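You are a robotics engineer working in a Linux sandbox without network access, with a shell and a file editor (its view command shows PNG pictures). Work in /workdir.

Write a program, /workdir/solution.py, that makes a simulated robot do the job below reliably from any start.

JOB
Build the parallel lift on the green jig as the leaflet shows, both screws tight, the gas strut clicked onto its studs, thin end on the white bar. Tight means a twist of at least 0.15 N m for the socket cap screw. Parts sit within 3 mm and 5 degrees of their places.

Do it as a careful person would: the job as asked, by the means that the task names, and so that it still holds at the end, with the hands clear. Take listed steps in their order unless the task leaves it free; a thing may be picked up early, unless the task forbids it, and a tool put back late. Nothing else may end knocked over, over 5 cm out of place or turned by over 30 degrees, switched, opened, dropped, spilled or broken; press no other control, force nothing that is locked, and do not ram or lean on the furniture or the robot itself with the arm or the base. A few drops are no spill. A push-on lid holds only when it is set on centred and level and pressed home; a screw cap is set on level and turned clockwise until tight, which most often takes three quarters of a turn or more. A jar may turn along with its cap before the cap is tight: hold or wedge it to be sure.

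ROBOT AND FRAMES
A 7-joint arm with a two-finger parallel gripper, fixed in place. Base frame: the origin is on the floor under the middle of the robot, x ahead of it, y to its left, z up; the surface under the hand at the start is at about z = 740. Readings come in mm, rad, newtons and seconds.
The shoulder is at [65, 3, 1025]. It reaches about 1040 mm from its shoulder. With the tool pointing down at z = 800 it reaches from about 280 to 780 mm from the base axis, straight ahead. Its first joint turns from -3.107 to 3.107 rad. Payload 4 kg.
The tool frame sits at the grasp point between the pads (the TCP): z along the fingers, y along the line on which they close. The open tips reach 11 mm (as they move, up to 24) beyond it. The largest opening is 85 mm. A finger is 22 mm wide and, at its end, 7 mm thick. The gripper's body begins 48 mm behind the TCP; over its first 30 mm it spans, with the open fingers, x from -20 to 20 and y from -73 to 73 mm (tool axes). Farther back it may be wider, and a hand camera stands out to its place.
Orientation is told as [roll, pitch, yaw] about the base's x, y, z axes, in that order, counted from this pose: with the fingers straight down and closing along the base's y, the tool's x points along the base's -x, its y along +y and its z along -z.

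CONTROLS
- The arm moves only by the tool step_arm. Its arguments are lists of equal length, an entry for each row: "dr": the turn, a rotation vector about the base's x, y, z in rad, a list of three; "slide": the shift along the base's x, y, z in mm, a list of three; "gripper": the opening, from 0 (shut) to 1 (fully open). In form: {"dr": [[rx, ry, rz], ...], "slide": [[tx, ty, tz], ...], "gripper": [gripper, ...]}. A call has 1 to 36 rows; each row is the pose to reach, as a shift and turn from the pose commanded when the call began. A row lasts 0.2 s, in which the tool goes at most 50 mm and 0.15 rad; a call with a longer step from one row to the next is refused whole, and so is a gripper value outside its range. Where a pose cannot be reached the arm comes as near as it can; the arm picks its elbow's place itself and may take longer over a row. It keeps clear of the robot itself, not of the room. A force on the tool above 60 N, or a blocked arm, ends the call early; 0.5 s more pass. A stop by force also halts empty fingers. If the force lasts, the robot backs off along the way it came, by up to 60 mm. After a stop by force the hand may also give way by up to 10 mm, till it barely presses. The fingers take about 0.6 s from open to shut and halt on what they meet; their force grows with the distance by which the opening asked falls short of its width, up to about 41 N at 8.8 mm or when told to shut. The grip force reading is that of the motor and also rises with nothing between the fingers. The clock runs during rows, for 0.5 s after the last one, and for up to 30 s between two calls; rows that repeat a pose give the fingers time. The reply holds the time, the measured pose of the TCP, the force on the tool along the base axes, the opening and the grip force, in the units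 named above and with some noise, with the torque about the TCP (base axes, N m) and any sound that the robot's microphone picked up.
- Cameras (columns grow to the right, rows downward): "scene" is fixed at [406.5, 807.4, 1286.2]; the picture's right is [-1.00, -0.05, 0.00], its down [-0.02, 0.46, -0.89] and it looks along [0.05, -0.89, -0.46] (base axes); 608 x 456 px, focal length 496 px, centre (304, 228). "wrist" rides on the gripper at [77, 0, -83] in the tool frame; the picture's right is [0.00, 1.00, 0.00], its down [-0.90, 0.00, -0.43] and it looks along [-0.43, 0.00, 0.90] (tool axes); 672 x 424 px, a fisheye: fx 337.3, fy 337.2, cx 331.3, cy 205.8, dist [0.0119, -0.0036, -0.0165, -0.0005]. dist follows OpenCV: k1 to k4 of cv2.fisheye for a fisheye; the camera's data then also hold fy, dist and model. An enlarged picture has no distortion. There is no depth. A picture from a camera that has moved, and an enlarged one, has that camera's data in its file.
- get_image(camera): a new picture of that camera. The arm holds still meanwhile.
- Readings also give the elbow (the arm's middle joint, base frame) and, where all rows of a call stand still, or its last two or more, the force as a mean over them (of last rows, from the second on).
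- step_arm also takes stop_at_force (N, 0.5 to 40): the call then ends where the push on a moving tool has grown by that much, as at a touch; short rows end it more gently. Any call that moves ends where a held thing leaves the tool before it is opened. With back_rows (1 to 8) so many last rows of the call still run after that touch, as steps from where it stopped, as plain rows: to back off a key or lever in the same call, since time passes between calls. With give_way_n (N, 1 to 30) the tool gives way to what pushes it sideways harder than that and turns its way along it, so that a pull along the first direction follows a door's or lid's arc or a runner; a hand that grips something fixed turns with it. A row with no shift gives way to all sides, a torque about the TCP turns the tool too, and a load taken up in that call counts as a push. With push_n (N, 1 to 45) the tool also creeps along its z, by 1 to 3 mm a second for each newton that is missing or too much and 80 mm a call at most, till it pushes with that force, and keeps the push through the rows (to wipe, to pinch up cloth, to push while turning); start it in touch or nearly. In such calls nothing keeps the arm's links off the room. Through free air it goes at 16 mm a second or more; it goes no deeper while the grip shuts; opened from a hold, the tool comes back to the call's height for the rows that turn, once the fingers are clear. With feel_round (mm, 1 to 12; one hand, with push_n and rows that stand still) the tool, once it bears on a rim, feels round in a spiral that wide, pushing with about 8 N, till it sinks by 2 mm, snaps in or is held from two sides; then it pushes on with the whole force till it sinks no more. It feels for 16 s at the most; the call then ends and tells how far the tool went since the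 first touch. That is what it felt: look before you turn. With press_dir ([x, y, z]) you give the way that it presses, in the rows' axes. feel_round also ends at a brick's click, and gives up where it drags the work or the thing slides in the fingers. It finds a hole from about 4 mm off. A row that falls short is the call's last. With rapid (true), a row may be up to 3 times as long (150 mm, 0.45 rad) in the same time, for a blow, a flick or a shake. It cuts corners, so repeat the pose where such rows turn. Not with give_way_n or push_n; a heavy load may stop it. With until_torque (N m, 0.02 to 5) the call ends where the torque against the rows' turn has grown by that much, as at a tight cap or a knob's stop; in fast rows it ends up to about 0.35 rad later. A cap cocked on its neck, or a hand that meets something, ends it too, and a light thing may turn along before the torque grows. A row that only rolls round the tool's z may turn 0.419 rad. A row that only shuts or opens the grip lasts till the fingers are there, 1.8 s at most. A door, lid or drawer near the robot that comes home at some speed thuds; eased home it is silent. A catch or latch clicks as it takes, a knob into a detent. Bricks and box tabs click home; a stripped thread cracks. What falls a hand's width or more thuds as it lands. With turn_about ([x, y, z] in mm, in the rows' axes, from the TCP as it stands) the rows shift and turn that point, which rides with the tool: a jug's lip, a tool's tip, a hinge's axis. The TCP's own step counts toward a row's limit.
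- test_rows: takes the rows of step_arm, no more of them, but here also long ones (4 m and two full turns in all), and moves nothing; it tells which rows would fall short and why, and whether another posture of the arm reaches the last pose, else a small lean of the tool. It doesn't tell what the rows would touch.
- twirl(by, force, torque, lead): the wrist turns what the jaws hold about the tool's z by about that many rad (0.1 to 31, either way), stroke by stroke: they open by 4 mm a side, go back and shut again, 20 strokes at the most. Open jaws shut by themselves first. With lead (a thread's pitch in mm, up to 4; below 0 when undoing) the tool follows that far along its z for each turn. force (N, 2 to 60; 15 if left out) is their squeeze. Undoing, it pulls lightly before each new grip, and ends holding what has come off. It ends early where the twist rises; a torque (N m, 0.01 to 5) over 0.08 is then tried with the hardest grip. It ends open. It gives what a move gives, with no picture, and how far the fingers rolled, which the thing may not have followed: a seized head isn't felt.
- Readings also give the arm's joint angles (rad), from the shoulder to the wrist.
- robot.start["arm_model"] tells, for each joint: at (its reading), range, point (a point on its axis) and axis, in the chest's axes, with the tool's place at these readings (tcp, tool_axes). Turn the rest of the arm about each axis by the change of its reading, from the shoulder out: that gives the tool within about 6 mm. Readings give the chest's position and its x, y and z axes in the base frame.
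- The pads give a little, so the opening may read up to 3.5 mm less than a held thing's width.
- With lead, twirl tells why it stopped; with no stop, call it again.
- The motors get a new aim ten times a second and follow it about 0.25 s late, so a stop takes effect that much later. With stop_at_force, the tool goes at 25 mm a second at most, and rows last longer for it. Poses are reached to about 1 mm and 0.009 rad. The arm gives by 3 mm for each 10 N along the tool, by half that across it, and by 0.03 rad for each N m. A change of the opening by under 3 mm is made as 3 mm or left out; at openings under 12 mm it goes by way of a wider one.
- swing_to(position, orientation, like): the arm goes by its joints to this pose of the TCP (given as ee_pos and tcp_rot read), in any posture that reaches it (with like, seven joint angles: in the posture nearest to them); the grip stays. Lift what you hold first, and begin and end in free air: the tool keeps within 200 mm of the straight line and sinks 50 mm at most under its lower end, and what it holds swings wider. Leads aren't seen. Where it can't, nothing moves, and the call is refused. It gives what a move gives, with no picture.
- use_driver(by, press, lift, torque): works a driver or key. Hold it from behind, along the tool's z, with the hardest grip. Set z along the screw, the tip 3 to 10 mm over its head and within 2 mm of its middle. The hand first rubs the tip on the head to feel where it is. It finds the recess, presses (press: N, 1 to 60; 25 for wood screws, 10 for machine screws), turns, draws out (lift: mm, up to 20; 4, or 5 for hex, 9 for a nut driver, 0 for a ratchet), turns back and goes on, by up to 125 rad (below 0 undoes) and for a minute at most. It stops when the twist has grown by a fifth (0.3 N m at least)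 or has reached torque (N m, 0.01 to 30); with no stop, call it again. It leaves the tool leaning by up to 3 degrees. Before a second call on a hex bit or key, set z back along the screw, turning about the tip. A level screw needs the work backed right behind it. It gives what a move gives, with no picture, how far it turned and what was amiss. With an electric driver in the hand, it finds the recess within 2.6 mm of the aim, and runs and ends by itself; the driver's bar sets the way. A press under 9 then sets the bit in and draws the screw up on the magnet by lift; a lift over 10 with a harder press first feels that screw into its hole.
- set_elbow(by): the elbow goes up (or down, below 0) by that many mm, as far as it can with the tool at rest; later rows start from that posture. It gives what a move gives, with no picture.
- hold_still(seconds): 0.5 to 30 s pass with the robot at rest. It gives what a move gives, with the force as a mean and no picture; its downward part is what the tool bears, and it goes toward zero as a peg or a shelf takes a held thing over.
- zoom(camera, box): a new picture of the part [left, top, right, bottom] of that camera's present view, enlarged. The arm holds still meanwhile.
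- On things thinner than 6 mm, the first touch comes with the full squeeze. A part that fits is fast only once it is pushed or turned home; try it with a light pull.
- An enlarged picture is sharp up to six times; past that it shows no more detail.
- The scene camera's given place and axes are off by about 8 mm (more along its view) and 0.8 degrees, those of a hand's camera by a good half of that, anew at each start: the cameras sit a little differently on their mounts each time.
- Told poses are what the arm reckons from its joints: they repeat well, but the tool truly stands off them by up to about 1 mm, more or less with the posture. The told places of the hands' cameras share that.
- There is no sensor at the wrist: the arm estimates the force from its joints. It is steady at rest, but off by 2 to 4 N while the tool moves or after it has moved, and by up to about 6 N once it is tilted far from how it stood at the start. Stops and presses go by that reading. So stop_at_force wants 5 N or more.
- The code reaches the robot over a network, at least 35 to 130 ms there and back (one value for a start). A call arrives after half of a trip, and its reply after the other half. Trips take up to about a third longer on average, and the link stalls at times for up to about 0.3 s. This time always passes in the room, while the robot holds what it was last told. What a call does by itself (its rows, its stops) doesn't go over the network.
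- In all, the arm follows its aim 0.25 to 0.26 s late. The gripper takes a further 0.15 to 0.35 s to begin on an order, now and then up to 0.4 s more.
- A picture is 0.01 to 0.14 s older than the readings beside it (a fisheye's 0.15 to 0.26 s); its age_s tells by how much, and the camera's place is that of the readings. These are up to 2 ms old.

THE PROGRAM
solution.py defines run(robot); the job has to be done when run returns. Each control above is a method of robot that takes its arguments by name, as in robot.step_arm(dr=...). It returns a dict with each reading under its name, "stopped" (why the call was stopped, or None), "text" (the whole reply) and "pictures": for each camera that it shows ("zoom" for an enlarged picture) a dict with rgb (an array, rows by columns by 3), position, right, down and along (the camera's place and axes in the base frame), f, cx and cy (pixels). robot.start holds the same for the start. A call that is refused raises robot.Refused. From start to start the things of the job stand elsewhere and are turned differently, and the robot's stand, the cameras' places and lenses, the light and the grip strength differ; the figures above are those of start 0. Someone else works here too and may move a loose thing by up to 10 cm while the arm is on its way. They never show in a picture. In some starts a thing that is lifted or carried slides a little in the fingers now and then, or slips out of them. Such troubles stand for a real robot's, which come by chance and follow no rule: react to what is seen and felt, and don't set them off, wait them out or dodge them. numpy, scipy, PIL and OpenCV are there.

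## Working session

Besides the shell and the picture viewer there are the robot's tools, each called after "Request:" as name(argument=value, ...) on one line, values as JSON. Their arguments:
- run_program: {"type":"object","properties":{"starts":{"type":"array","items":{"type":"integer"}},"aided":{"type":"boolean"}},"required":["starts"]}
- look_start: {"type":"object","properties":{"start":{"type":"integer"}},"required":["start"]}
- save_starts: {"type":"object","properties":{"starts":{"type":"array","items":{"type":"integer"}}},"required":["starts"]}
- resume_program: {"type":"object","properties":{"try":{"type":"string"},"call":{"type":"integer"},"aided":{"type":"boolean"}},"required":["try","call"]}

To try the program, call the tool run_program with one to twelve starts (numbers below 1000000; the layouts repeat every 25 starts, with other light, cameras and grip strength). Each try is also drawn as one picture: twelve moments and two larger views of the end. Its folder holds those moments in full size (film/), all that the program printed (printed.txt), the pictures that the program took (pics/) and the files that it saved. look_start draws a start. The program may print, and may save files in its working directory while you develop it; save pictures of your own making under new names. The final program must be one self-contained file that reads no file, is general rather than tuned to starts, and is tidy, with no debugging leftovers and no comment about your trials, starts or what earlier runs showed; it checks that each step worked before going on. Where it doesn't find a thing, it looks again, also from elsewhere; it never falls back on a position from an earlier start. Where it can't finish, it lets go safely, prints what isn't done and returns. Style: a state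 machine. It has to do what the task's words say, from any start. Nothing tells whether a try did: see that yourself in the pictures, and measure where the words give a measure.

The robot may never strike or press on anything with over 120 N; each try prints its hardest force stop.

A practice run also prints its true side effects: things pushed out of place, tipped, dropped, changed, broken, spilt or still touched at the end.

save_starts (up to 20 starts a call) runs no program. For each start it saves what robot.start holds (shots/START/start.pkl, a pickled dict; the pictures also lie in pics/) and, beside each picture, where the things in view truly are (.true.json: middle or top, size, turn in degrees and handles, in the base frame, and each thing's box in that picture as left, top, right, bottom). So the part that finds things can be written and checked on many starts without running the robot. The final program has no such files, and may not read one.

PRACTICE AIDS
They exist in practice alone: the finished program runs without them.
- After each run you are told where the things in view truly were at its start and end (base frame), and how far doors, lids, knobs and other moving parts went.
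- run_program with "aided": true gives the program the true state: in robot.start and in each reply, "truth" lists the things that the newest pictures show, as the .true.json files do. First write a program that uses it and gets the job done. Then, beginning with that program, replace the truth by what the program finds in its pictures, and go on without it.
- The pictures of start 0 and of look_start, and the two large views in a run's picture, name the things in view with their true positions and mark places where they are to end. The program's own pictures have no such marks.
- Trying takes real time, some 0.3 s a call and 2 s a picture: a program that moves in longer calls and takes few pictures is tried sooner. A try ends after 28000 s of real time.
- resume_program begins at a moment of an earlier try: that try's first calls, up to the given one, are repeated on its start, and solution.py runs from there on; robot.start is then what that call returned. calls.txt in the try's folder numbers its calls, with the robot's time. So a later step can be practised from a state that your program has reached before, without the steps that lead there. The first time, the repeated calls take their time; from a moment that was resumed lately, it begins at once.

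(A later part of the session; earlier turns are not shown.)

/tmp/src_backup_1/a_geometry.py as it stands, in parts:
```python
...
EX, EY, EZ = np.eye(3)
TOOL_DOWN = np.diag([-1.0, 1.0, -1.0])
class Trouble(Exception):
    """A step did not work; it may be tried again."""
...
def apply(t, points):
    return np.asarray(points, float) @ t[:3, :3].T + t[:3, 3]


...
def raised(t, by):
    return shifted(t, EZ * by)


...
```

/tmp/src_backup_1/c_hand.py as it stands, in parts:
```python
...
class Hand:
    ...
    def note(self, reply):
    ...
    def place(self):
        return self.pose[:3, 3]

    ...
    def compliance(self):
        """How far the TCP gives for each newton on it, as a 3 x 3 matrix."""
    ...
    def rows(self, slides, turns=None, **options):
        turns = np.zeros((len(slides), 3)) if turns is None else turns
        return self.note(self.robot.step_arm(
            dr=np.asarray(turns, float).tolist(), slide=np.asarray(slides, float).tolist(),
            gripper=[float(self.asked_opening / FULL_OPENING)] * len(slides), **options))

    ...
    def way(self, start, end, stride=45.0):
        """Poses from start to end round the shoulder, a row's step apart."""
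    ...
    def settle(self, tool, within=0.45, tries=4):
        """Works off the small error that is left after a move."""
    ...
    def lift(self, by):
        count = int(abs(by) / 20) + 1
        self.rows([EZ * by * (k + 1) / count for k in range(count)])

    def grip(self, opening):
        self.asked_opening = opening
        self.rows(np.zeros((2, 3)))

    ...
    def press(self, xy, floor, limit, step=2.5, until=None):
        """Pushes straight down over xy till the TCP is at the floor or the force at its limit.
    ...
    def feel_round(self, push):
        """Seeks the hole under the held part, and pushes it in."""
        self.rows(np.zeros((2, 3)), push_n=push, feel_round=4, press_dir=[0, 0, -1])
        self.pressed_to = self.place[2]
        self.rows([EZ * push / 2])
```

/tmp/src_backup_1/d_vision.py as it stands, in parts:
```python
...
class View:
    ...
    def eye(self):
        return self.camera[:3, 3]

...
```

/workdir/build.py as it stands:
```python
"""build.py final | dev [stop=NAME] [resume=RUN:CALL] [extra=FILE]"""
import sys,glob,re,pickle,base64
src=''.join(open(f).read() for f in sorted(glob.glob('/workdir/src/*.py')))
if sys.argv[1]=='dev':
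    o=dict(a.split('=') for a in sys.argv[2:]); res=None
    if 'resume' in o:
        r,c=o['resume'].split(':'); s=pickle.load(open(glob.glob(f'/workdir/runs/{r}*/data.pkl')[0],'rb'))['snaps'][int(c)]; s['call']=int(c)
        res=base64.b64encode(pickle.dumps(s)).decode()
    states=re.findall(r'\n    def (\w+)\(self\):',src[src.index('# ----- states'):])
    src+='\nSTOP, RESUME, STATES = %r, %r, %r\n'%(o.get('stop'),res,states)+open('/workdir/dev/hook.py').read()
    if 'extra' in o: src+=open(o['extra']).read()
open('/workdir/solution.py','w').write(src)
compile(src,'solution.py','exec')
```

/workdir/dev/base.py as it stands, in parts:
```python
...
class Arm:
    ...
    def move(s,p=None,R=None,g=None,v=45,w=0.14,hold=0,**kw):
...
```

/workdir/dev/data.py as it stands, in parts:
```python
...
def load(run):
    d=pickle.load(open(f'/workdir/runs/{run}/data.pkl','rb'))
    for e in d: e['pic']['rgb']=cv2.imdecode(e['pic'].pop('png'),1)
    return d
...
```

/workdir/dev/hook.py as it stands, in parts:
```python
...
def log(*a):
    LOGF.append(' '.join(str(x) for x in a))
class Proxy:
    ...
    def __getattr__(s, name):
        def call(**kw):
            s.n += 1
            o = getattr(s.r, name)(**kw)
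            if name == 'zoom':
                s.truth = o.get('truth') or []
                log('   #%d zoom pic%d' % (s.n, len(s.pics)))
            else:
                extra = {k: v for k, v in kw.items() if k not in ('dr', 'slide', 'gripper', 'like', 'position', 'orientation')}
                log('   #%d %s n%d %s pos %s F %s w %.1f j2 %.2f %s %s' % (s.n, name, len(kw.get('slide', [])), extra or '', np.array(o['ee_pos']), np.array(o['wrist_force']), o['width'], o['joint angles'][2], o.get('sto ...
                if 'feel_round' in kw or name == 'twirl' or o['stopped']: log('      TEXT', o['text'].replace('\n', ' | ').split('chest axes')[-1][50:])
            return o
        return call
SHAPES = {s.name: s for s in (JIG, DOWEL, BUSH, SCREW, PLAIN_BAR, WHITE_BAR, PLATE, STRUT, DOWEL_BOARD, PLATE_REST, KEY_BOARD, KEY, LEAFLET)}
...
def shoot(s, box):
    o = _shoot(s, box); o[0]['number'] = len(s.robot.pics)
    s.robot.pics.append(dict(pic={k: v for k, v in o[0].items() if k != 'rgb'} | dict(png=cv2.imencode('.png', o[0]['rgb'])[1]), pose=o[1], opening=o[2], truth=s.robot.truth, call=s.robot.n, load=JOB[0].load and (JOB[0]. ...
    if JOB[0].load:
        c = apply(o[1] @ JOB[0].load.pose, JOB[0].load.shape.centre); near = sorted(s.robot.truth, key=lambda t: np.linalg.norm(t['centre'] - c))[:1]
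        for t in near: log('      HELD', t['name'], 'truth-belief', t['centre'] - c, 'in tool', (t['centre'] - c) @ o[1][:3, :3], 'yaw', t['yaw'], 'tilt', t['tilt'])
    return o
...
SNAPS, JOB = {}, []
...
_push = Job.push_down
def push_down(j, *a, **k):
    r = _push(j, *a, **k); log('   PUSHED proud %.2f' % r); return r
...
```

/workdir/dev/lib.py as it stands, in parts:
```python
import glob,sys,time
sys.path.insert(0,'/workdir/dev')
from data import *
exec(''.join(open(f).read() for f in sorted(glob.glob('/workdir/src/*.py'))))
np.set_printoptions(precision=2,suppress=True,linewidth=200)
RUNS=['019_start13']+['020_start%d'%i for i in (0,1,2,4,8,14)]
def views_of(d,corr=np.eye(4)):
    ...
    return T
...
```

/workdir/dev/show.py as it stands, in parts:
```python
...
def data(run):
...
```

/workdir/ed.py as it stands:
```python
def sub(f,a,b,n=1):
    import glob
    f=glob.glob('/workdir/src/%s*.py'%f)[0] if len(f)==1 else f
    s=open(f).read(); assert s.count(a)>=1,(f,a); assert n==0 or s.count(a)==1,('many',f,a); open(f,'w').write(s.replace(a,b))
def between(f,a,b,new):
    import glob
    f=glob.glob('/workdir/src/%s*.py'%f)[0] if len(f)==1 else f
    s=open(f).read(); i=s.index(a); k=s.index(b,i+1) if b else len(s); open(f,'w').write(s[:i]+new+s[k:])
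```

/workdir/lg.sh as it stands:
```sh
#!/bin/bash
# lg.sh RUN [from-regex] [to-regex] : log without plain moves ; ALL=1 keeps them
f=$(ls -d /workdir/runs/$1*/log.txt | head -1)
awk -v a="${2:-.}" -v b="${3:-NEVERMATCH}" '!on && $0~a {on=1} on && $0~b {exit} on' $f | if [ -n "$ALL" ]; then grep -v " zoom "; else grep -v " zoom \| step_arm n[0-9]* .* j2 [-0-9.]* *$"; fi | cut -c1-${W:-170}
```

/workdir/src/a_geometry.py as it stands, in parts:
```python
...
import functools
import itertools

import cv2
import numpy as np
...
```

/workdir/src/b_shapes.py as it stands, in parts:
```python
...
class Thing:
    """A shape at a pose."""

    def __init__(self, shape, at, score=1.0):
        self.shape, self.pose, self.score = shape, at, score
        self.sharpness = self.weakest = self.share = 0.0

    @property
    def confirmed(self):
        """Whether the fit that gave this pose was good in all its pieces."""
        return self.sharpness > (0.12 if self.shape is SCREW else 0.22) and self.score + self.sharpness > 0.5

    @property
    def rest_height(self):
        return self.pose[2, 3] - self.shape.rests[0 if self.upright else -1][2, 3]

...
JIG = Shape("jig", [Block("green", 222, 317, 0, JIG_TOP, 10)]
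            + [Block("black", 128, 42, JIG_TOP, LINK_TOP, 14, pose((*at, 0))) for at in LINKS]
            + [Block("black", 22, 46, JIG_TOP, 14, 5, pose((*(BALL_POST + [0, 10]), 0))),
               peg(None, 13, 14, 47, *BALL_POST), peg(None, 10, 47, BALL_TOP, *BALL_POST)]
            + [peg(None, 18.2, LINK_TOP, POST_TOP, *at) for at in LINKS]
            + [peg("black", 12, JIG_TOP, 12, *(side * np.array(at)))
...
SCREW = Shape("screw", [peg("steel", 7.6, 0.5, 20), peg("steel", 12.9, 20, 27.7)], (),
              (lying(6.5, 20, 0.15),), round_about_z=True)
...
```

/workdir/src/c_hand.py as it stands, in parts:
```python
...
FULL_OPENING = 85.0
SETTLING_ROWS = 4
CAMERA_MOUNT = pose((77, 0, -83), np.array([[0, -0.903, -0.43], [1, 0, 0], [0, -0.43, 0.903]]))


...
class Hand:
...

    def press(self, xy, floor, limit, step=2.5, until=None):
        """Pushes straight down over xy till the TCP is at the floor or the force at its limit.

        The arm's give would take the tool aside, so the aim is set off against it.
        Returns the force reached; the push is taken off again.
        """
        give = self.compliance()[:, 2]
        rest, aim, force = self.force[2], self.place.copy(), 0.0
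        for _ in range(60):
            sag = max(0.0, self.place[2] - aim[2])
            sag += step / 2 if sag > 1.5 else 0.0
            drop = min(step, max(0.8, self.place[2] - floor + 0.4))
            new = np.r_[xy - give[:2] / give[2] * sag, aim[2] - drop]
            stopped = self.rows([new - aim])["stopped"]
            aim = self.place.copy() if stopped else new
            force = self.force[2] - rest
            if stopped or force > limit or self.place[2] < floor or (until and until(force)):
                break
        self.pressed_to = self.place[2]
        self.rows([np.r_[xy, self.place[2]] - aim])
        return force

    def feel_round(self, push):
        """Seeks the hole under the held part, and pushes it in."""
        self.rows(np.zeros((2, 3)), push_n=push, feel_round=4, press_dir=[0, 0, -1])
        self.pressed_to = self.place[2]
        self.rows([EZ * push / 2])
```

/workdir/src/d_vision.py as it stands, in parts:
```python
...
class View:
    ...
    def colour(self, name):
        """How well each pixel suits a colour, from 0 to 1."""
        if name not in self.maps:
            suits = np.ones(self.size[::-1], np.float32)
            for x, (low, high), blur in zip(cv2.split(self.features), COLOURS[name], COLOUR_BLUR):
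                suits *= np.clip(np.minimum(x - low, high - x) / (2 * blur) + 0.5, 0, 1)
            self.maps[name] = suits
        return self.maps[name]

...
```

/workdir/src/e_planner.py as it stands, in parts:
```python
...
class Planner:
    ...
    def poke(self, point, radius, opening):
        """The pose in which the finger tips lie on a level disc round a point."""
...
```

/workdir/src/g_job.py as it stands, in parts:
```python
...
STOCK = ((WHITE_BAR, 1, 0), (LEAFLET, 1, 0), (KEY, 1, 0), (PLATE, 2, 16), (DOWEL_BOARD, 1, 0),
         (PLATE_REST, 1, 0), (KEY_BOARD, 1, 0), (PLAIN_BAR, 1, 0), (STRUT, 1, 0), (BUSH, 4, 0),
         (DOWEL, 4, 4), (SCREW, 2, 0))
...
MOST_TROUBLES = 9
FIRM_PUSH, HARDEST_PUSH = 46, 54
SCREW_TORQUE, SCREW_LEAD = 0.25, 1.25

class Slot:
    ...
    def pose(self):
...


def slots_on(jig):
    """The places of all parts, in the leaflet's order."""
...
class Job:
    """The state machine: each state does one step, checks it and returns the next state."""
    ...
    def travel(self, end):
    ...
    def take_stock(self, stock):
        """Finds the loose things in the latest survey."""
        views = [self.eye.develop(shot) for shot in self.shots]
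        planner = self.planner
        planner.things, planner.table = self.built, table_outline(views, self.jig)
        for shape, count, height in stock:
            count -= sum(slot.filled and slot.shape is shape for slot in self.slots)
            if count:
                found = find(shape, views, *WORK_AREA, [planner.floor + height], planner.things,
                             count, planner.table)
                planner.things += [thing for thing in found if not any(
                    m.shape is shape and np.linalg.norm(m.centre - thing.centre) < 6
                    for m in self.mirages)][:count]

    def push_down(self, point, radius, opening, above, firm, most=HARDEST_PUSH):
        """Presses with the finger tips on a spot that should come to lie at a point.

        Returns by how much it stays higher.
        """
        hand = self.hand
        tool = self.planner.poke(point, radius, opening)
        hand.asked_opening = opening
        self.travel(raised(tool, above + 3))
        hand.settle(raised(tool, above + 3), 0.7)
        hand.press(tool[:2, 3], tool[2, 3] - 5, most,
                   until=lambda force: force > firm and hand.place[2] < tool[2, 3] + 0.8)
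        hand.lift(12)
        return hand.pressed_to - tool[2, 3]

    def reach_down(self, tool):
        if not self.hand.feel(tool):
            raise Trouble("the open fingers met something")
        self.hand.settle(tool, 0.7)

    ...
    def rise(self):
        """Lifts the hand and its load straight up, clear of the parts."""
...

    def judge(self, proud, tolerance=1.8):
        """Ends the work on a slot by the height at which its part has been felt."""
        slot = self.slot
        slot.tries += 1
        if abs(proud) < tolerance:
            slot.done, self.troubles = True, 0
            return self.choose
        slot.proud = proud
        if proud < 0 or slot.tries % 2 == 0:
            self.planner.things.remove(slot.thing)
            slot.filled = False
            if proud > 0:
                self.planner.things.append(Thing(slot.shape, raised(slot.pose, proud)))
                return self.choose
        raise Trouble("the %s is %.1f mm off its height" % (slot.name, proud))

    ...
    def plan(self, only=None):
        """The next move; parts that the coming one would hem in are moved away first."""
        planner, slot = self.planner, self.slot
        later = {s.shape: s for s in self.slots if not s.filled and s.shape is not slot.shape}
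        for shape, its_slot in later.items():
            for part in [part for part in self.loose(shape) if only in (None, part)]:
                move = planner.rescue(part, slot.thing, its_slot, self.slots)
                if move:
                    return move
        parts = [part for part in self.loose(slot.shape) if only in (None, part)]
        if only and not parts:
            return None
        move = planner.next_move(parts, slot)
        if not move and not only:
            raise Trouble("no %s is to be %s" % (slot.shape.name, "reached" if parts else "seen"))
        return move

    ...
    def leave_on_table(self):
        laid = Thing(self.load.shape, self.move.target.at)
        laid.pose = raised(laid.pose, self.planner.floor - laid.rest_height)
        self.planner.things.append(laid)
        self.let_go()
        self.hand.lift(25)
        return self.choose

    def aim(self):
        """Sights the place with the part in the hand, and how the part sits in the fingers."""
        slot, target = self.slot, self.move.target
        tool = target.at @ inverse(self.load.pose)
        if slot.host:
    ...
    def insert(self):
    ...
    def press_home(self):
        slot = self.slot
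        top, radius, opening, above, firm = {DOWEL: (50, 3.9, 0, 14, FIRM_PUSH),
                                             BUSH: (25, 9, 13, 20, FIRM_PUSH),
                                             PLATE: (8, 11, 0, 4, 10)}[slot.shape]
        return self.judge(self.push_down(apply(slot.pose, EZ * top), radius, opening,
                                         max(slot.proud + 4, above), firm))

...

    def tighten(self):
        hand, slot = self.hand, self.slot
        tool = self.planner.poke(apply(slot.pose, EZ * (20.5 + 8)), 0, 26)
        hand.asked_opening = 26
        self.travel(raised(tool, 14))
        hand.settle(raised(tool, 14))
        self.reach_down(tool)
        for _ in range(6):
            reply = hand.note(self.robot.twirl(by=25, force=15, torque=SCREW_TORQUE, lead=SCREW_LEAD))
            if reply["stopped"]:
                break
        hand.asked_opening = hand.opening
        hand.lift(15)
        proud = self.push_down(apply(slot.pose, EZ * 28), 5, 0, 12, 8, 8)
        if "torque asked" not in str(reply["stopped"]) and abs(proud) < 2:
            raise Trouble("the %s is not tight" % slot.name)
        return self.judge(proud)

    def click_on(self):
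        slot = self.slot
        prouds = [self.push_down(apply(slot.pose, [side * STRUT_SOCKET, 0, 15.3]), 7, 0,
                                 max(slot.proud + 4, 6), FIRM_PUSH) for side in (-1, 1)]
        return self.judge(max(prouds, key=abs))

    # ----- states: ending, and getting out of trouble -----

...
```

```bash
cd /workdir; ALL=1 W=150 ./lg.sh 028_start5 "== inspect screw 2" "== recover" | grep -v "   move\|TEXT" | tail -62
```

```text
== inspect screw 2 after call 703
   #704 step_arm n19  pos [ 459.5 -467.5  846.4] F [ 0.8 -0.1  2.1] w 26.8 j2 -0.36  
      fit r7.0 f- screw [ 503.77 -415.5   745.14] yaw -130.3 sc 0.85 sh 0.22 wk 0.20 share 1.00 moved [ 0.29 -0.53  0.  ] turn 0.3 pics [85]
      fit r3.0 f- key board [ 424.45 -428.79  751.58] yaw 82.9 sc 0.55 sh 0.43 wk 0.00 share 0.06 moved [0.22 0.02 0.  ] turn 0.5 pics [85]
== take screw 2 after call 705
   #706 step_arm n8  pos [ 494.7 -426.   798.8] F [2.6 2.4 0.2] w 26.8 j2 -0.35  
      fit r3.0 f4 screw [ 503.72 -415.47  745.56] yaw -130.0 sc 0.83 sh 0.20 wk 0.15 share 1.00 moved [-0.05  0.03  0.42] turn 0.4 pics [85, 86]
      fit r0.5 f- screw [ 503.68 -415.46  745.56] yaw -129.1 sc 0.77 sh 0.18 wk 0.13 share 1.00 moved [-0.03  0.01  0.  ] turn 0.8 pics [86]
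   #708 step_arm n5  pos [ 494.9 -425.7  785.3] F [2.2 0.4 1.5] w 26.8 j2 -0.35  
   #709 step_arm n9 {'stop_at_force': 8.0} pos [ 495.6 -426.6  767.5] F [1.7 2.4 1. ] w 26.8 j2 -0.35  
   #710 step_arm n4  pos [ 494.7 -425.9  767.3] F [2.3 1.3 1.1] w 26.8 j2 -0.35  
   #711 step_arm n2  pos [ 494.7 -425.9  767.2] F [2.3 1.1 1.1] w 12.8 j2 -0.35  
   #712 step_arm n1  pos [ 494.7 -425.9  783.4] F [1.5 1.7 2.1] w 12.8 j2 -0.35  
== aim screw 2 after call 712
   #713 step_arm n36  pos [ 493.2 -279.4  883.1] F [ 3.8 -0.2  2.3] w 12.8 j2 -0.33  
   #714 step_arm n10  pos [ 488.4 -252.1  890.7] F [ 4.5 -2.2 -0.2] w 12.8 j2 -0.35  
      HELD socket cap screw truth-belief [-0.32 -0.31  0.23] in tool [-0.05 -0.16 -0.47] yaw -142.0 tilt 1
      fit r4.0 f2 plate [ 558.19 -222.77  789.08] yaw 0.0 sc 0.37 sh 0.33 wk 0.23 share 0.77 moved [1.34 0.97 0.  ] turn 0.0 pics [87]
      fit r1.8 f2 mark [ 558.79 -222.62  792.78] yaw 0.0 sc 0.00 sh 0.52 wk 0.52 share 1.00 moved [0.6  0.14 0.  ] turn 0.0 pics [87]
      HELD socket cap screw truth-belief [-0.32 -0.31  0.23] in tool [-0.05 -0.16 -0.47] yaw -142.0 tilt 1
      fit r5.0 f5 screw [ 511.55 -241.94  876.16] yaw -158.0 sc 0.11 sh 0.21 wk 0.19 share 0.69 moved [5.23 2.75 2.4 ] turn 14.8 pics [88]
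      fit r0.5 f1 screw [ 506.08 -244.8   873.14] yaw -157.3 sc 0.02 sh 0.15 wk 0.13 share 0.67 moved [-0.25 -0.11 -0.63] turn 0.0 pics [88]
== insert screw 2 after call 716
   #717 step_arm n9  pos [ 539.4 -230.5  828.4] F [ 3.9 -1.8  2.1] w 12.8 j2 -0.38  
   #718 step_arm n4  pos [ 539.3 -230.4  828.4] F [ 3.9 -1.8  2.2] w 12.8 j2 -0.38  
   #719 step_arm n4  pos [ 538.7 -231.5  827.5] F [2.9 0.4 3.8] w 12.8 j2 -0.38  
   #720 step_arm n4  pos [ 539.7 -231.2  828.4] F [4.1 0.6 1.2] w 12.8 j2 -0.38  
   #721 step_arm n4  pos [ 538.2 -230.6  828.4] F [4.7 1.1 2.2] w 12.8 j2 -0.38  
   #722 step_arm n1  pos [ 539.9 -230.4  825.9] F [3.  0.3 2. ] w 12.8 j2 -0.38  
   #723 step_arm n1  pos [ 539.8 -230.5  822.9] F [4.3 1.  1.6] w 12.8 j2 -0.38  
   #724 step_arm n1  pos [ 539.7 -230.5  820.6] F [3.5 0.8 2.4] w 12.8 j2 -0.38  
   #725 step_arm n1  pos [ 539.5 -230.4  818. ] F [4.8 1.3 2.5] w 12.8 j2 -0.38  
   #726 step_arm n1  pos [ 539.5 -230.4  818.1] F [4.9 1.3 2.6] w 12.8 j2 -0.38  
   #727 step_arm n2  pos [ 539.5 -230.4  818.1] F [4.8 1.5 2.8] w 26.8 j2 -0.38  
   #728 step_arm n2  pos [ 539.4 -230.4  837.9] F [ 4.7 -0.3  2.7] w 26.8 j2 -0.38  
== choose screw 2 after call 728
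   #729 set_elbow n0 {'by': 200} pos [ 539.6 -230.6  837.6] F [3.9 0.5 2.7] w 26.8 j2 -0.09  
== tighten screw 2 after call 729
   #730 step_arm n33  pos [ 556.9 -224.1  839.4] F [-0.7  1.3  0.8] w 26.8 j2 0.25  
   #731 step_arm n8 {'stop_at_force': 8.0} pos [ 557.2 -223.8  825.4] F [1.  1.7 1.1] w 26.8 j2 0.24  
   #732 twirl n0 {'by': 25, 'force': 15, 'torque': 0.25, 'lead': 1.25} pos [ 557.2 -223.9  825.4] F [1.  1.8 1.2] w 0.0 j2 0.24 the jaws are shut, and
   #733 step_arm n1  pos [ 557.1 -223.6  840.6] F [1.1 1.  2.1] w 0.0 j2 0.25  
   #734 step_arm n5  pos [ 556.8 -223.6  839.9] F [1.9 1.7 1.2] w 0.0 j2 0.25  
   #735 step_arm n1  pos [ 557.  -223.2  837.7] F [1.7 2.5 1.9] w 0.0 j2 0.25  
   #736 step_arm n1  pos [ 557.2 -223.7  835.3] F [0.9 2.2 1.4] w 0.0 j2 0.25  
   #737 step_arm n1  pos [ 557.1 -223.8  833. ] F [1.2 2.6 2.1] w 0.0 j2 0.25  
   #738 step_arm n1  pos [ 557.3 -223.9  829.3] F [1.5 3.9 0. ] w 0.0 j2 0.25  
   #739 step_arm n1  pos [ 557.2 -224.   827.9] F [0.1 2.9 0.9] w 0.0 j2 0.25  
   #740 step_arm n1  pos [ 557.4 -223.9  825.5] F [1.6 2.5 0.5] w 0.0 j2 0.24  
   #741 step_arm n1  pos [ 557.5 -224.2  823.9] F [2.3 2.7 2.6] w 0.0 j2 0.24  
   #742 step_arm n1  pos [ 557.7 -224.7  823.4] F [3.6 1.5 5.5] w 0.0 j2 0.24  
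   #743 step_arm n1  pos [ 554.8 -223.   817.6] F [ 0.4 -0.2  2.9] w 0.0 j2 0.24  
   #744 step_arm n1  pos [ 557.3 -224.4  817.6] F [1.2 2.3 1.9] w 0.0 j2 0.24  
   #745 step_arm n1  pos [ 557.3 -224.3  829.9] F [ 1.2  1.7 -1. ] w 0.0 j2 0.25  
   PUSHED proud -7.58
!! tighten Trouble('the screw 2 is -7.6 mm off its height')
```

```bash
cd /workdir; W=150 ./lg.sh 028_start2 "== centre_bar plain" "== inspect white" | grep -v "   move\|yaw.*share 0.00\|^       " | head -40; echo; W=150 ./lg.sh 028_start4 "== find_parts" "== take" | head -60 | grep "dowel\|==\|!!"; grep -B7 -A3 "force on the tool\|stopped.*60" runs/028_start4/log.txt | cut -c1-200 | head -30
```

```text
== centre_bar plain bar after call 319
      fit r3.0 f- dowel [ 512.12 -275.18  773.5 ] yaw 0.0 sc 0.10 sh 0.45 wk 0.16 share 0.62 moved [0.39 0.13 0.  ] turn 0.0 pics [50]
      fit r4.5 f2 plain bar [ 549.61 -150.96  770.  ] yaw -107.0 sc 0.29 sh 0.48 wk 0.32 share 0.32 moved [-0.41 -0.07  0.  ] turn 0.0 pics [50]
      fit r3.0 f- dowel [587.86 -26.88 773.5 ] yaw 0.0 sc 0.11 sh 0.43 wk 0.12 share 0.62 moved [-0.05 -0.43  0.  ] turn 0.0 pics [51]
      fit r4.5 f2 plain bar [ 548.51 -150.59  770.  ] yaw -107.0 sc 0.34 sh 0.53 wk 0.40 share 0.32 moved [-1.51  0.3   0.  ] turn 0.0 pics [51]
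== centre_bar plain bar after call 334
      fit r3.0 f- dowel [ 511.92 -275.13  773.5 ] yaw 0.0 sc 0.07 sh 0.42 wk 0.16 share 0.62 moved [0.19 0.17 0.  ] turn 0.0 pics [52]
      fit r4.5 f2 plain bar [ 550.52 -151.36  770.  ] yaw -107.0 sc 0.21 sh 0.45 wk 0.31 share 0.31 moved [ 0.5  -0.47  0.  ] turn 0.0 pics [52]
!! centre_bar Trouble('the plain bar is not seen on its dowels')
== recover plain bar after call 336
== survey plain bar after call 336
== find_parts plain bar after call 356
   cpu 22 s
== choose plain bar after call 356
== centre_bar plain bar after call 356
      fit r3.0 f- dowel [ 511.81 -275.16  773.5 ] yaw 0.0 sc 0.08 sh 0.42 wk 0.15 share 0.62 moved [0.09 0.14 0.  ] turn 0.0 pics [63]
      fit r4.5 f2 plain bar [ 550.45 -151.35  770.  ] yaw -107.0 sc 0.21 sh 0.45 wk 0.29 share 0.31 moved [ 0.43 -0.45  0.  ] turn 0.0 pics [63]
!! centre_bar Trouble('the plain bar is not seen on its dowels')
== recover plain bar after call 358
   #359 set_elbow n0 {'by': 200} pos [ 460.8 -242.7  895.6] F [-0.3 -0.8 -1.3] w 85.2 j2 -0.05  
== survey plain bar after call 359
== find_parts plain bar after call 379
   cpu 22 s
== choose plain bar after call 379
== centre_bar plain bar after call 379
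      fit r3.0 f- dowel [ 511.71 -275.02  773.5 ] yaw 0.0 sc 0.05 sh 0.42 wk 0.16 share 0.62 moved [-0.02  0.28  0.  ] turn 0.0 pics [74]
      fit r4.5 f2 plain bar [ 550.31 -151.24  770.  ] yaw -107.0 sc 0.20 sh 0.45 wk 0.30 share 0.31 moved [ 0.3  -0.34  0.  ] turn 0.0 pics [74]
!! centre_bar Trouble('the plain bar is not seen on its dowels')
== recover plain bar after call 381
== survey plain bar after call 381
== find_parts plain bar after call 401
   cpu 22 s
== choose plain bar after call 401
   #402 set_elbow n0 {'by': 200} pos [ 501.7 -445.6 1067. ] F [ 1.6  0.  -1.7] w 85.2 j2 -0.36  
== centre_bar plain bar after call 402
      fit r3.0 f- dowel [ 511.78 -275.06  773.5 ] yaw 0.0 sc 0.10 sh 0.43 wk 0.16 share 0.62 moved [0.05 0.24 0.  ] turn 0.0 pics [85]
      fit r4.5 f2 plain bar [ 550.37 -151.26  770.  ] yaw -107.0 sc 0.22 sh 0.45 wk 0.31 share 0.32 moved [ 0.35 -0.37  0.  ] turn 0.0 pics [85]
      fit r3.0 f- dowel [587.68 -26.8  773.5 ] yaw 0.0 sc 0.08 sh 0.43 wk 0.13 share 0.62 moved [-0.23 -0.35  0.  ] turn 0.0 pics [86]
      fit r4.5 f2 plain bar [ 549.56 -150.97  770.  ] yaw -107.0 sc 0.32 sh 0.51 wk 0.38 share 0.32 moved [-0.45 -0.08  0.  ] turn 0.0 pics [86]
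== choose plain bar after call 406

== find_parts  after call 44
       dowel board [503.56 284.46 746.53] yaw -90.5 sc 0.97 sh 0.71 wk 0.71 share 1.00
       dowel [474.86 210.01 769.03] yaw 0.0 sc 0.73 sh 0.64 wk 0.55 share 0.85
       dowel [475.1  259.78 769.03] yaw 0.0 sc 0.43 sh 0.51 wk 0.45 share 0.85
       dowel [475.58 309.73 769.03] yaw 0.0 sc 0.43 sh 0.52 wk 0.45 share 0.85
       dowel [930.38 133.34 748.53] yaw -5.6 sc 0.70 sh 0.53 wk 0.53 share 0.53
== choose  after call 44
   move dowel [474.86 210.01 769.03] final cost 0.0+0.0+0.0 open 24 24 from [464.85   0.47 793.93  -0.08   0.    -0.  ] to [671.56   0.11 797.93  -0.1
== inspect dowel 1 after call 44
      fit r7.0 f- dowel [475.25 209.54 769.03] yaw 0.0 sc 0.94 sh 0.58 wk 0.25 share 0.86 moved [ 0.39 -0.46  0.  ] turn 0.0 pics [17]
      fit r3.0 f- dowel board [503.87 284.23 746.53] yaw -90.6 sc 0.81 sh 0.80 wk 0.80 share 0.19 moved [ 0.3  -0.23  0.  ] turn 0.1 pics [17]
   move dowel [475.25 209.54 769.03] final cost 0.0+0.0+0.0 open 24 24 from [464.99   0.47 793.93  -0.07   0.    -0.  ] to [671.56   0.11 797.93  -0.1
   #258 step_arm n1  pos [ 563.1 -175.3  827.4] F [-1.7 -0.2 23.9] w 0.0 j2 -0.21  
   #259 step_arm n1  pos [ 563.5 -175.5  826.6] F [ 0.  -0.3 26.6] w 0.0 j2 -0.21  
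   #260 step_arm n1  pos [ 563.6 -175.8  825.2] F [ 0.  -0.4 28.2] w 0.0 j2 -0.20  
   #261 step_arm n1  pos [ 563.3 -175.2  824.2] F [-1.3 -0.8 28.9] w 0.0 j2 -0.20  
   #262 step_arm n1  pos [ 563.3 -175.2  824.1] F [-2.2 -0.7 33.9] w 0.0 j2 -0.20  
   #263 step_arm n1  pos [ 563.3 -175.2  824. ] F [-3.5 -0.4 37.4] w 0.0 j2 -0.20  
   #264 step_arm n1  pos [ 563.2 -175.2  823.9] F [-3.9  0.5 40.6] w 0.0 j2 -0.20  
   #265 step_arm n1  pos [ 562.6 -175.9  821.9] F [-1.6 -0.6  3.8] w 0.0 j2 -0.20 stopped in row 1: the force on the tool passed its limit at 60 N (the readings are from after the stop); the commanded
      TEXT 0]] | stops so far: 1, the hardest at 60 N | stopped in row 1: the force on the tool passed its limit at 60 N (the readings are from after the stop); the commanded pose is now the measured 
   #266 step_arm n1  pos [ 562.5 -175.8  821.9] F [ 0.3 -1.7  3.7] w 0.0 j2 -0.20  
   #267 step_arm n1  pos [ 561.6 -174.1  833.5] F [-0.5 -0.9  1.4] w 0.0 j2 -0.20  
   PUSHED proud 0.27
```

```bash
cd /workdir; W=150 ./lg.sh 028_start3 "== inspect strut" "== aim strut" | grep "strut\|==\|!!" | cut -c1-140; grep -B3 -A3 "!! choose" runs/028_start4/log.txt | cut -c1-160; cat dev/show.py
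```

```text
== inspect strut after call 856
      fit r7.0 f- strut [ 814.8  -386.14  748.1 ] yaw -100.2 sc 0.74 sh 0.31 wk 0.14 share 0.33 moved [-1.15  0.11  0.  ] turn 0.5 pics [111
   move strut [ 814.8  -386.14  748.1 ] stage cost 0.8+1.0+26.6 open 31.6 31.6 from [867.31  -0.56 767.67  -0.01  -0.01  -0.5 ] to [774.31  
== take strut after call 860
      fit r3.0 f4 strut [ 814.73 -386.15  748.54] yaw -100.3 sc 0.51 sh 0.22 wk 0.14 share 0.32 moved [-0.06 -0.02  0.44] turn 0.0 pics [111
      fit r0.5 f- strut [ 814.61 -386.49  748.54] yaw -100.3 sc 0.00 sh 0.02 wk 0.02 share 0.30 moved [-0.13 -0.33  0.  ] turn 0.0 pics [113
!! take Trouble('the strut has been moved')
== recover strut after call 862
== survey strut after call 863
== find_parts strut after call 883
       strut [ 888.   -415.27  748.1 ] yaw -103.2 sc 0.75 sh 0.47 wk 0.35 share 1.00
== choose strut after call 883
   move strut [ 888.   -415.27  748.1 ] stage cost 1.4+1.2+29.3 open 31.6 31.6 from [934.65  -0.55 763.48   0.32   0.31  -0.95] to [829.66  
== inspect strut after call 883
      fit r7.0 f- strut [ 886.09 -415.63  748.1 ] yaw -104.1 sc 0.73 sh 0.30 wk 0.14 share 0.33 moved [-1.91 -0.37  0.  ] turn 0.8 pics [124
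   move strut [ 886.09 -415.63  748.1 ] stage cost 1.1+2.1+27.3 open 31.6 31.6 from [935.87  -0.54 766.36  -0.09  -0.07  -0.75] to [777.65  
== take strut after call 887
      fit r3.0 f4 strut [ 886.16 -415.78  748.68] yaw -103.9 sc 0.73 sh 0.29 wk 0.23 share 0.34 moved [ 0.07 -0.14  0.59] turn 0.1 pics [124
      fit r0.5 f- strut [ 885.84 -415.75  748.68] yaw -103.7 sc 0.70 sh 0.36 wk 0.20 share 0.29 moved [-0.32  0.03  0.  ] turn 0.3 pics [126
== drag strut after call 894
== leave_on_table strut after call 895
== choose strut after call 897
   move strut [ 704.13 -346.16  748.1 ] final cost 0.8+0.6+0.3 open 26.0 31 from [699.46  -0.44 764.98  -0.87   0.    -0.  ] to [608.05   0.
== inspect strut after call 898
      fit r7.0 f- strut [ 707.84 -343.13  748.1 ] yaw -83.2 sc 0.34 sh 0.19 wk 0.06 share 0.34 moved [3.71 3.03 0.  ] turn 7.8 pics [127, 12
!! inspect Trouble('the strut is not where it was seen')
   move strut [ 704.13 -346.16  748.1 ] final cost 0.8+0.6+0.3 open 26.0 31 from [699.46  -0.44 764.98  -0.87   0.    -0.  ] to [608.05   0.
== recover strut after call 902
== survey strut after call 903
== find_parts strut after call 923
       strut [ 713.14 -341.97  748.1 ] yaw -86.9 sc 0.80 sh 0.50 wk 0.48 share 1.00
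== choose strut after call 923
   move strut [ 713.14 -341.97  748.1 ] final cost 0.2+0.2+0.3 open 31 31 from [726.03  -0.46 766.68  -1.06  -0.17  -0.1 ] to [608.32  -0.04
== inspect strut after call 923
      fit r7.0 f- strut [ 713.02 -342.53  748.1 ] yaw -87.1 sc 0.75 sh 0.32 wk 0.15 share 0.31 moved [-0.12 -0.56  0.  ] turn 0.2 pics [139,
   move strut [ 713.02 -342.53  748.1 ] final cost 0.2+0.2+0.3 open 31 31 from [726.24  -0.46 766.68  -1.06  -0.17  -0.1 ] to [608.32  -0.04
== take strut after call 927
      fit r3.0 f4 strut [ 712.82 -342.47  746.76] yaw -87.2 sc 0.82 sh 0.34 wk 0.26 share 0.57 moved [-0.19  0.06 -1.34] turn 0.0 pics [139,
      fit r0.5 f- strut [ 712.46 -342.49  746.76] yaw -87.4 sc 0.88 sh 0.40 wk 0.33 share 0.57 moved [-0.36 -0.02  0.  ] turn 0.3 pics [141]
   #200 step_arm n1  pos [ 651.9 -175.2  832.2] F [ 0.  -1.6  1.7] w 0.0 j2 -0.11  
   PUSHED proud -0.23
== choose dowel 3 after call 200
!! choose Trouble('no dowel is to be reached')
   move dowel [475.76 259.07 769.14] final cost 0.0+0.0+0.0 open 24 24 from [489.74   0.56 793.93  -0.16   0.    -0.  ] to [616.8   -0.29 797.93  -0.1    0.    
== recover dowel 4 after call 200
   #201 step_arm n1  pos [ 651.8 -175.2  841.8] F [0.2 0.5 1. ] w 0.0 j2 -0.11  
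"""show.py RUN pic pic ...: pictures with the last fit that used each drawn in"""
from lib import *
SH={s.name: s for s in (JIG, DOWEL, BUSH, SCREW, PLAIN_BAR, WHITE_BAR, PLATE, STRUT, DOWEL_BOARD, PLATE_REST, KEY_BOARD, KEY, LEAFLET)}
def data(run):
    return pickle.load(open(glob.glob(f'/workdir/runs/{run}*/data.pkl')[0],'rb'))
def view(D,k):
    e=D['pics'][k]; p=dict(e['pic']); p['rgb']=cv2.imdecode(p['png'],1)
    v=View(p,e['pose'],e['opening'],D['colour'],D['corr']); v.rgb=p['rgb']; return v
if __name__=='__main__':
    D=data(sys.argv[1]); ims=[]
    for k in map(int,sys.argv[2:]):
        v=view(D,k); F={f[0]:f for f in D['fits'] if k in f[3] and f[0] in SH}
        ims.append(draw(v,[Thing(SH[f[0]],f[2]) for f in F.values()]))
    sheet(ims,cols=min(len(ims),3),size=440)
```

```bash
cd /workdir; cat > /tmp/e2.py <<'EOF'
import sys; sys.path.insert(0,'/workdir')
from ed import *
between('c','    def press(self','    def feel_round(','''    def press(self, xy, floor, limit, step=2.5, until=None, steady=False):
        """Pushes straight down over xy till the TCP is at the floor or the force at its limit.

        The arm's give would take the tool aside, so the aim is set off against it; a steady
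        push also steers back to the spot of the first touch. The push is taken off again.
        """
        give = self.compliance()[:, 2]
        rest, aim, spot, steer = np.clip(self.force[2], -3, 3), self.place.copy(), None, np.zeros(2)
        for _ in range(60):
            sag = max(0.0, self.place[2] - aim[2])
            sag += step / 2 if sag > 1.5 else 0.0
            drop = min(step, max(0.8, self.place[2] - floor + 0.4))
            new = np.r_[xy + steer - give[:2] / give[2] * sag, aim[2] - drop]
            stopped = self.rows([new - aim])["stopped"]
            aim = self.place.copy() if stopped else new
            force = self.force[2] - rest
            if stopped or force > limit or self.place[2] < floor or (until and until(force)):
                break
            if steady and force > 8:
                spot = self.place[:2] if spot is None else spot
                drift = self.place[:2] - spot
                steer = np.clip(steer - (drift - np.clip(drift, -0.3, 0.3)), -4, 4)
        self.pressed_to = self.place[2]
        self.rows([np.r_[xy, self.place[2]] - aim])

''')
sub('c',"rest, aim, spot, steer = np.clip(self.force[2], -3, 3), self.place.copy(), None, np.zeros(2)","rest, aim, spot, steer = self.force[2], self.place.copy(), None, np.zeros(2)")
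sub('c',"            if stopped or force > limit or self.place[2] < floor or (until and until(force)):\n                break\n","            if (stopped or force > limit or self.force[2] > HARDEST_PUSH or self.place[2] < floor\n                    or (until and until(force))):\n                break\n")
sub('c','SETTLING_ROWS = 4\n','SETTLING_ROWS = 4\nHARDEST_PUSH = 53\n')
sub('g','FIRM_PUSH, HARDEST_PUSH = 46, 54','FIRM_PUSH = 46')
sub('g','most=HARDEST_PUSH):','most=np.inf):')
between('g','        hand.press(tool[:2, 3], tool[2, 3] - 5, most,','    def reach_down','''        proud = np.inf
        for _ in range(6):
            hand.press(tool[:2, 3], tool[2, 3] - 5, most, steady=True,
                       until=lambda force: force > firm and hand.place[2] < tool[2, 3] + 0.8)
            before, proud = proud, min(proud, hand.pressed_to - tool[2, 3])
            if proud < 0.8 or proud > before - 0.3 or most < FIRM_PUSH:
                break
        hand.lift(12)
        return proud

''')
sub('g',"PLATE: (8, 11, 0, 4, 10)}[slot.shape]","PLATE: (8, 11, 0, 4, 10)}[slot.shape]")
between('b','        return self.sharpness > (0.12','    @property','''        return (self.sharpness > (0.12 if self.shape is SCREW else 0.22)
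                and (self.score + self.sharpness > 0.5 or self.sharpness > 0.37))

''')
between('g','''                planner.things += [thing for thing in found if not any(''','    def push_down','''                planner.things += sorted(found, key=lambda thing: sum(
                    m.shape is shape and np.linalg.norm(m.centre - thing.centre) < 8
                    for m in self.mirages))[:count]

''')
sub('g','''        if not move and not only:
''','''        if not move and not only:
            self.mirages += parts
''')
sub('g','''        self.hand.lift(25)
        return self.choose

    def aim''','''        self.hand.lift(25)
        if self.move.grasp.use == "drag":
            self.rise()
            return self.survey
        return self.choose

    def aim''')
between('g','    def tighten(self):','    def click_on','''    def tighten(self):
        """Turns the screw by its head till it is tight, and feels that it has gone all the way."""
        hand, slot = self.hand, self.slot
        tool = self.planner.poke(apply(slot.pose, EZ * (21.5 + np.clip(slot.proud, 0, 8))), 0, 26)
        hand.asked_opening = 26
        self.travel(raised(tool, 14))
        hand.settle(raised(tool, 14))
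        self.reach_down(tool)
        twists = []
        for _ in range(8):
            stop = hand.note(self.robot.twirl(by=25, force=15, torque=SCREW_TORQUE, lead=SCREW_LEAD))["stopped"]
            if stop:
                told = re.search(r"at about ([0-9.]+) N m", stop)
                twists.append(float(told[1]) if told else SCREW_TORQUE * ("torque asked" in stop))
                if not told or len(twists) == 3:
                    break
        hand.grip(26)
        hand.lift(15)
        proud = self.push_down(apply(slot.pose, EZ * 28), 5, 0, 12, 8, 8)
        if max(twists, default=0) < LEAST_TORQUE and abs(proud) < 2:
            slot.proud = 0.0
            raise Trouble("the %s is not tight" % slot.name)
        return self.judge(proud)

''')
sub('g','SCREW_TORQUE, SCREW_LEAD = 0.25, 1.25','SCREW_TORQUE, LEAST_TORQUE, SCREW_LEAD = 0.25, 0.18, 1.25')
sub('a','import itertools\n','import itertools\nimport re\n')
sub('g','''        if abs(proud) < tolerance:
''','''        if abs(proud) < 1.8:
''')
sub('g','def judge(self, proud, tolerance=1.8):','def judge(self, proud):')
sub('/workdir/dev/hook.py',"            return o\n        return call","""            if JOB and JOB[0].load and o.get('truth') and 'ee_pos' in o:
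                T = pose(o['ee_pos'], Rotation.from_euler('xyz', o['tcp_rot']).as_matrix() @ TOOL_DOWN); c = apply(T @ JOB[0].load.pose, JOB[0].load.shape.centre)
                word = {'plain bar': 'plain', 'white bar': 'studded', 'plate': 'lift side plate'}.get(JOB[0].load.shape.name, JOB[0].load.shape.name)
                for t in sorted([t for t in o['truth'] if word in t['name'] and 'board' not in t['name']], key=lambda t: np.linalg.norm(t['centre'] - c))[:1]:
                    log('      HELD', t['name'], 'at', t['centre'], 'in tool', (t['centre'] - c) @ T[:3, :3], 'yaw', t['yaw'], 'tilt', t['tilt'], 'belief tilt %.0f' % np.degrees(np.arccos((T @ JOB[0].load.pose)[2, 2])))
            return o
        return call""")
between('/workdir/dev/hook.py',"    if JOB[0].load:\n        c = apply(o[1]","    return o\ndef develop","")
EOF
python /tmp/e2.py && python build.py dev && echo ok
```

```text
ok
```

Request:
run_program(starts=[6,7,9,10,11,12,13,14,15,16,17,18], aided=true)

```text
start 6: the simulator could not run this start; take another

start 7: the simulator could not run this start; take another

start 9: the simulator could not run this start; take another

start 10: the simulator could not run this start; take another

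start 11: the program did not end by itself; ended at 88 s after 44 calls; force stops 0; side effects: none; picture: runs/029_start11/film.png
truly, at the start (base frame, mm): ground pivot dowel middle [448.0, 118.0, 769.0], turned -90.0 degrees; flanged bush middle [453.0, -116.0, 753.0], turned -164.0 degrees; ground pivot dowel middle [448.0, 68.0, 769.0], turned -90.0 degrees; flanged bush middle [435.0, 165.0, 753.0], turned 44.0 degrees; ground pivot dowel middle [448.0, 18.0, 769.0], turned -90.0 degrees; flanged bush middle [603.0, 149.0, 753.0], turned -120.0 degrees; ground pivot dowel middle [448.0, -32.0, 769.0], turned -90.0 degrees; flanged bush middle [376.0, -227.0, 753.0], turned 66.0 degrees; plain lift bar middle [433.0, -294.0, 750.0], turned -86.0 degrees; studded lift bar middle [734.0, 67.0, 760.0], turned -64.0 degrees; lift side plate middle [534.0, -646.0, 760.0], turned 9.0 degrees; lift side plate middle [605.0, -635.0, 760.0], turned 9.0 degrees; socket cap screw middle [518.0, -500.0, 745.0], turned 134.0 degrees; socket cap screw middle [447.0, -484.0, 745.0], turned -61.0 degrees; short gas strut middle [798.0, -578.0, 749.0], turned -168.0 degrees; pin and bush board middle [476.0, 43.0, 747.0], turned -90.0 degrees
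truly, at the end (base frame, mm): ground pivot dowel middle [448.0, 118.0, 769.0], turned -90.0 degrees; flanged bush middle [453.0, -116.0, 753.0], turned -164.0 degrees; ground pivot dowel middle [448.0, 68.0, 769.0], turned -90.0 degrees; flanged bush middle [435.0, 165.0, 753.0], turned 44.0 degrees; ground pivot dowel middle [448.0, 18.0, 769.0], turned -90.0 degrees; flanged bush middle [603.0, 149.0, 753.0], turned -120.0 degrees; ground pivot dowel middle [448.0, -32.0, 769.0], turned -90.0 degrees; flanged bush middle [376.0, -227.0, 753.0], turned 66.0 degrees; plain lift bar middle [433.0, -294.0, 750.0], turned -86.0 degrees; studded lift bar middle [734.0, 67.0, 760.0], turned -64.0 degrees; lift side plate middle [534.0, -646.0, 760.0], turned 9.0 degrees; lift side plate middle [605.0, -635.0, 760.0], turned 9.0 degrees; socket cap screw middle [518.0, -500.0, 745.0], turned 134.0 degrees; socket cap screw middle [447.0, -484.0, 745.0], turned -61.0 degrees; short gas strut middle [798.0, -578.0, 749.0], turned -168.0 degrees; lift leaflet middle [864.0, -296.0, 873.0], turned -89.0 degrees

start 12: the simulator could not run this start; take another

start 13: the simulator could not run this start; take another

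start 14: the simulator could not run this start; take another

start 15: the simulator could not run this start; take another

start 16: the program did not end by itself; ended at 86 s after 43 calls; force stops 0; side effects: none; picture: runs/029_start16/film.png
truly, at the start (base frame, mm): ground pivot dowel middle [504.0, 294.0, 769.0], turned -90.0 degrees; flanged bush middle [691.0, 223.0, 753.0], turned 101.0 degrees; ground pivot dowel middle [503.0, 244.0, 769.0], turned -90.0 degrees; flanged bush middle [435.0, 313.0, 753.0], turned 166.0 degrees; ground pivot dowel middle [503.0, 194.0, 769.0], turned -90.0 degrees; flanged bush middle [728.0, 57.0, 753.0], turned 82.0 degrees; ground pivot dowel middle [503.0, 144.0, 769.0], turned -90.0 degrees; flanged bush middle [494.0, 17.0, 753.0], turned 68.0 degrees; plain lift bar middle [448.0, -161.0, 750.0], turned -96.0 degrees; studded lift bar middle [624.0, 183.0, 760.0], turned -92.0 degrees; lift side plate middle [589.0, -450.0, 760.0], turned 0.0 degrees; lift side plate middle [661.0, -450.0, 760.0], turned 0.0 degrees; socket cap screw middle [514.0, -50.0, 745.0], turned -63.0 degrees; socket cap screw middle [474.0, -343.0, 745.0], turned 169.0 degrees; short gas strut middle [870.0, -377.0, 749.0], turned 70.0 degrees; pin and bush board middle [531.0, 218.0, 747.0], turned -90.0 degrees
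truly, at the end (base frame, mm): ground pivot dowel middle [504.0, 294.0, 769.0], turned -90.0 degrees; flanged bush middle [691.0, 223.0, 753.0], turned 101.0 degrees; ground pivot dowel middle [503.0, 244.0, 769.0], turned -90.0 degrees; flanged bush middle [435.0, 313.0, 753.0], turned 166.0 degrees; ground pivot dowel middle [503.0, 194.0, 769.0], turned -90.0 degrees; flanged bush middle [728.0, 57.0, 753.0], turned 82.0 degrees; ground pivot dowel middle [503.0, 144.0, 769.0], turned -90.0 degrees; flanged bush middle [494.0, 17.0, 753.0], turned 68.0 degrees; plain lift bar middle [448.0, -161.0, 750.0], turned -96.0 degrees; studded lift bar middle [624.0, 183.0, 760.0], turned -92.0 degrees; lift side plate middle [589.0, -450.0, 760.0], turned 0.0 degrees; lift side plate middle [661.0, -450.0, 760.0], turned 0.0 degrees; socket cap screw middle [514.0, -50.0, 745.0], turned -63.0 degrees; socket cap screw middle [474.0, -343.0, 745.0], turned 169.0 degrees; short gas strut middle [870.0, -377.0, 749.0], turned 70.0 degrees; lift leaflet middle [932.0, -43.0, 873.0], turned -92.0 degrees

start 17: the simulator could not run this start; take another

start 18: the simulator could not run this start; take another
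```

```bash
cd /workdir; ls runs | tail -14; ls -la runs/029_start11; tail -3 runs/029_start11/calls.txt | cut -c1-200; cat runs/029_start11/printed.txt | tail; free -g; nproc; df -h /workdir | tail -1; cat /sys/fs/cgroup/memory.max /sys/fs/cgroup/memory.events 2>/dev/null
```

```text
028_start5
028_start8
029_start10
029_start11
029_start12
029_start13
029_start14
029_start15
029_start16
029_start17
029_start18
029_start6
029_start7
029_start9
total 1524
drwxr-xr-x  4 agent agent    4096 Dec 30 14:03 .
drwxr-xr-x 61 agent agent    4096 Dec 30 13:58 ..
-rw-r--r--  1 agent agent     758 Jan  1  1970 calls.txt
drwxr-xr-x  2 agent agent    4096 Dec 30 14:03 film
-rw-r--r--  1 agent agent 1440542 Jan  1  1970 film.png
drwxr-xr-x  2 agent agent    4096 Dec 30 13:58 pics
-rw-r--r--  1 agent agent       0 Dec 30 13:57 printed.txt
-rw-r--r--  1 agent agent   97433 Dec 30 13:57 solution.py
42 86.5 s step_arm
43 87.2 s step_arm
44 88.2 s step_arm
               total        used        free      shared  buff/cache   available
Mem:               3           0           3           0           0           3
Swap:              0           0           0
2
/dev/vda        252G  3.2G   78G   4% /
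```

```bash
cd /workdir; dmesg 2>/dev/null | tail -8; ls runs/029_start6 runs/029_start18; ps aux --sort=-rss | head -5 | cut -c1-150; cd dev; cat > t13.py <<'EOF'
import resource
from show import *
rss=lambda:resource.getrusage(resource.RUSAGE_SELF).ru_maxrss/1024
print('import',rss())
D=data('028_start4'); print('data',rss())
class R:
    Refused=KeyError
    def __init__(s,n): s.start=pickle.load(open(f'/workdir/shots/{n}/start.pkl','rb'))
j=Job(R(4)); s=D['snaps'][44]; j.jig=Thing(JIG,s['jig']); j.eye.correction,j.eye.table_colour=s['corr'],s['colour']; j.planner.floor=s['floor']; j.slots=slots_on(j.jig)
j.shots=[(dict(e['pic'],rgb=cv2.imdecode(e['pic']['png'],1)),e['pose'],e['opening']) for e in D['pics'][:10]]
print(j.shots[0][0]['rgb'].shape,rss()); t=time.time()
j.take_stock(STOCK); print('stock',rss(),time.time()-t)
EOF
python t13.py
```

```text
runs/029_start18:
pics
printed.txt
solution.py

runs/029_start6:
pics
printed.txt
solution.py
USER       PID %CPU %MEM    VSZ   RSS TTY      STAT START   TIME COMMAND
root         1  0.3  0.3  65408 13648 ?        S<Ll 07:39   1:14 /process_api --firecracker-init --addr 0.0.0.0:2024 --max-ws-buffer-size 32768 --bloc
agent    22011  0.0  0.1   7112  4224 ?        R    14:10   0:00 ps aux --sort=-rss
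agent      451  0.0  0.0   6228  3756 ?        Ss   07:39   0:00 bash /dev/fd/3
import 99.15234375
data 160.5546875
(672, 672, 3) 177.93359375
stock 460.96484375 20.758355617523193
```

```bash
cd /workdir; cat > /tmp/e3.py <<'EOF'
import sys; sys.path.insert(0,'/workdir')
from ed import *
sub('d',"            self.maps[name] = suits\n","            self.maps = dict([*self.maps.items()][-2:] + [(name, suits)])\n")
EOF
python /tmp/e3.py; cd dev; python t13.py; cd ..; python build.py dev
```

```text
import 99.75390625
data 161.109375
(672, 672, 3) 178.3984375
stock 374.1640625 20.843535661697388
```

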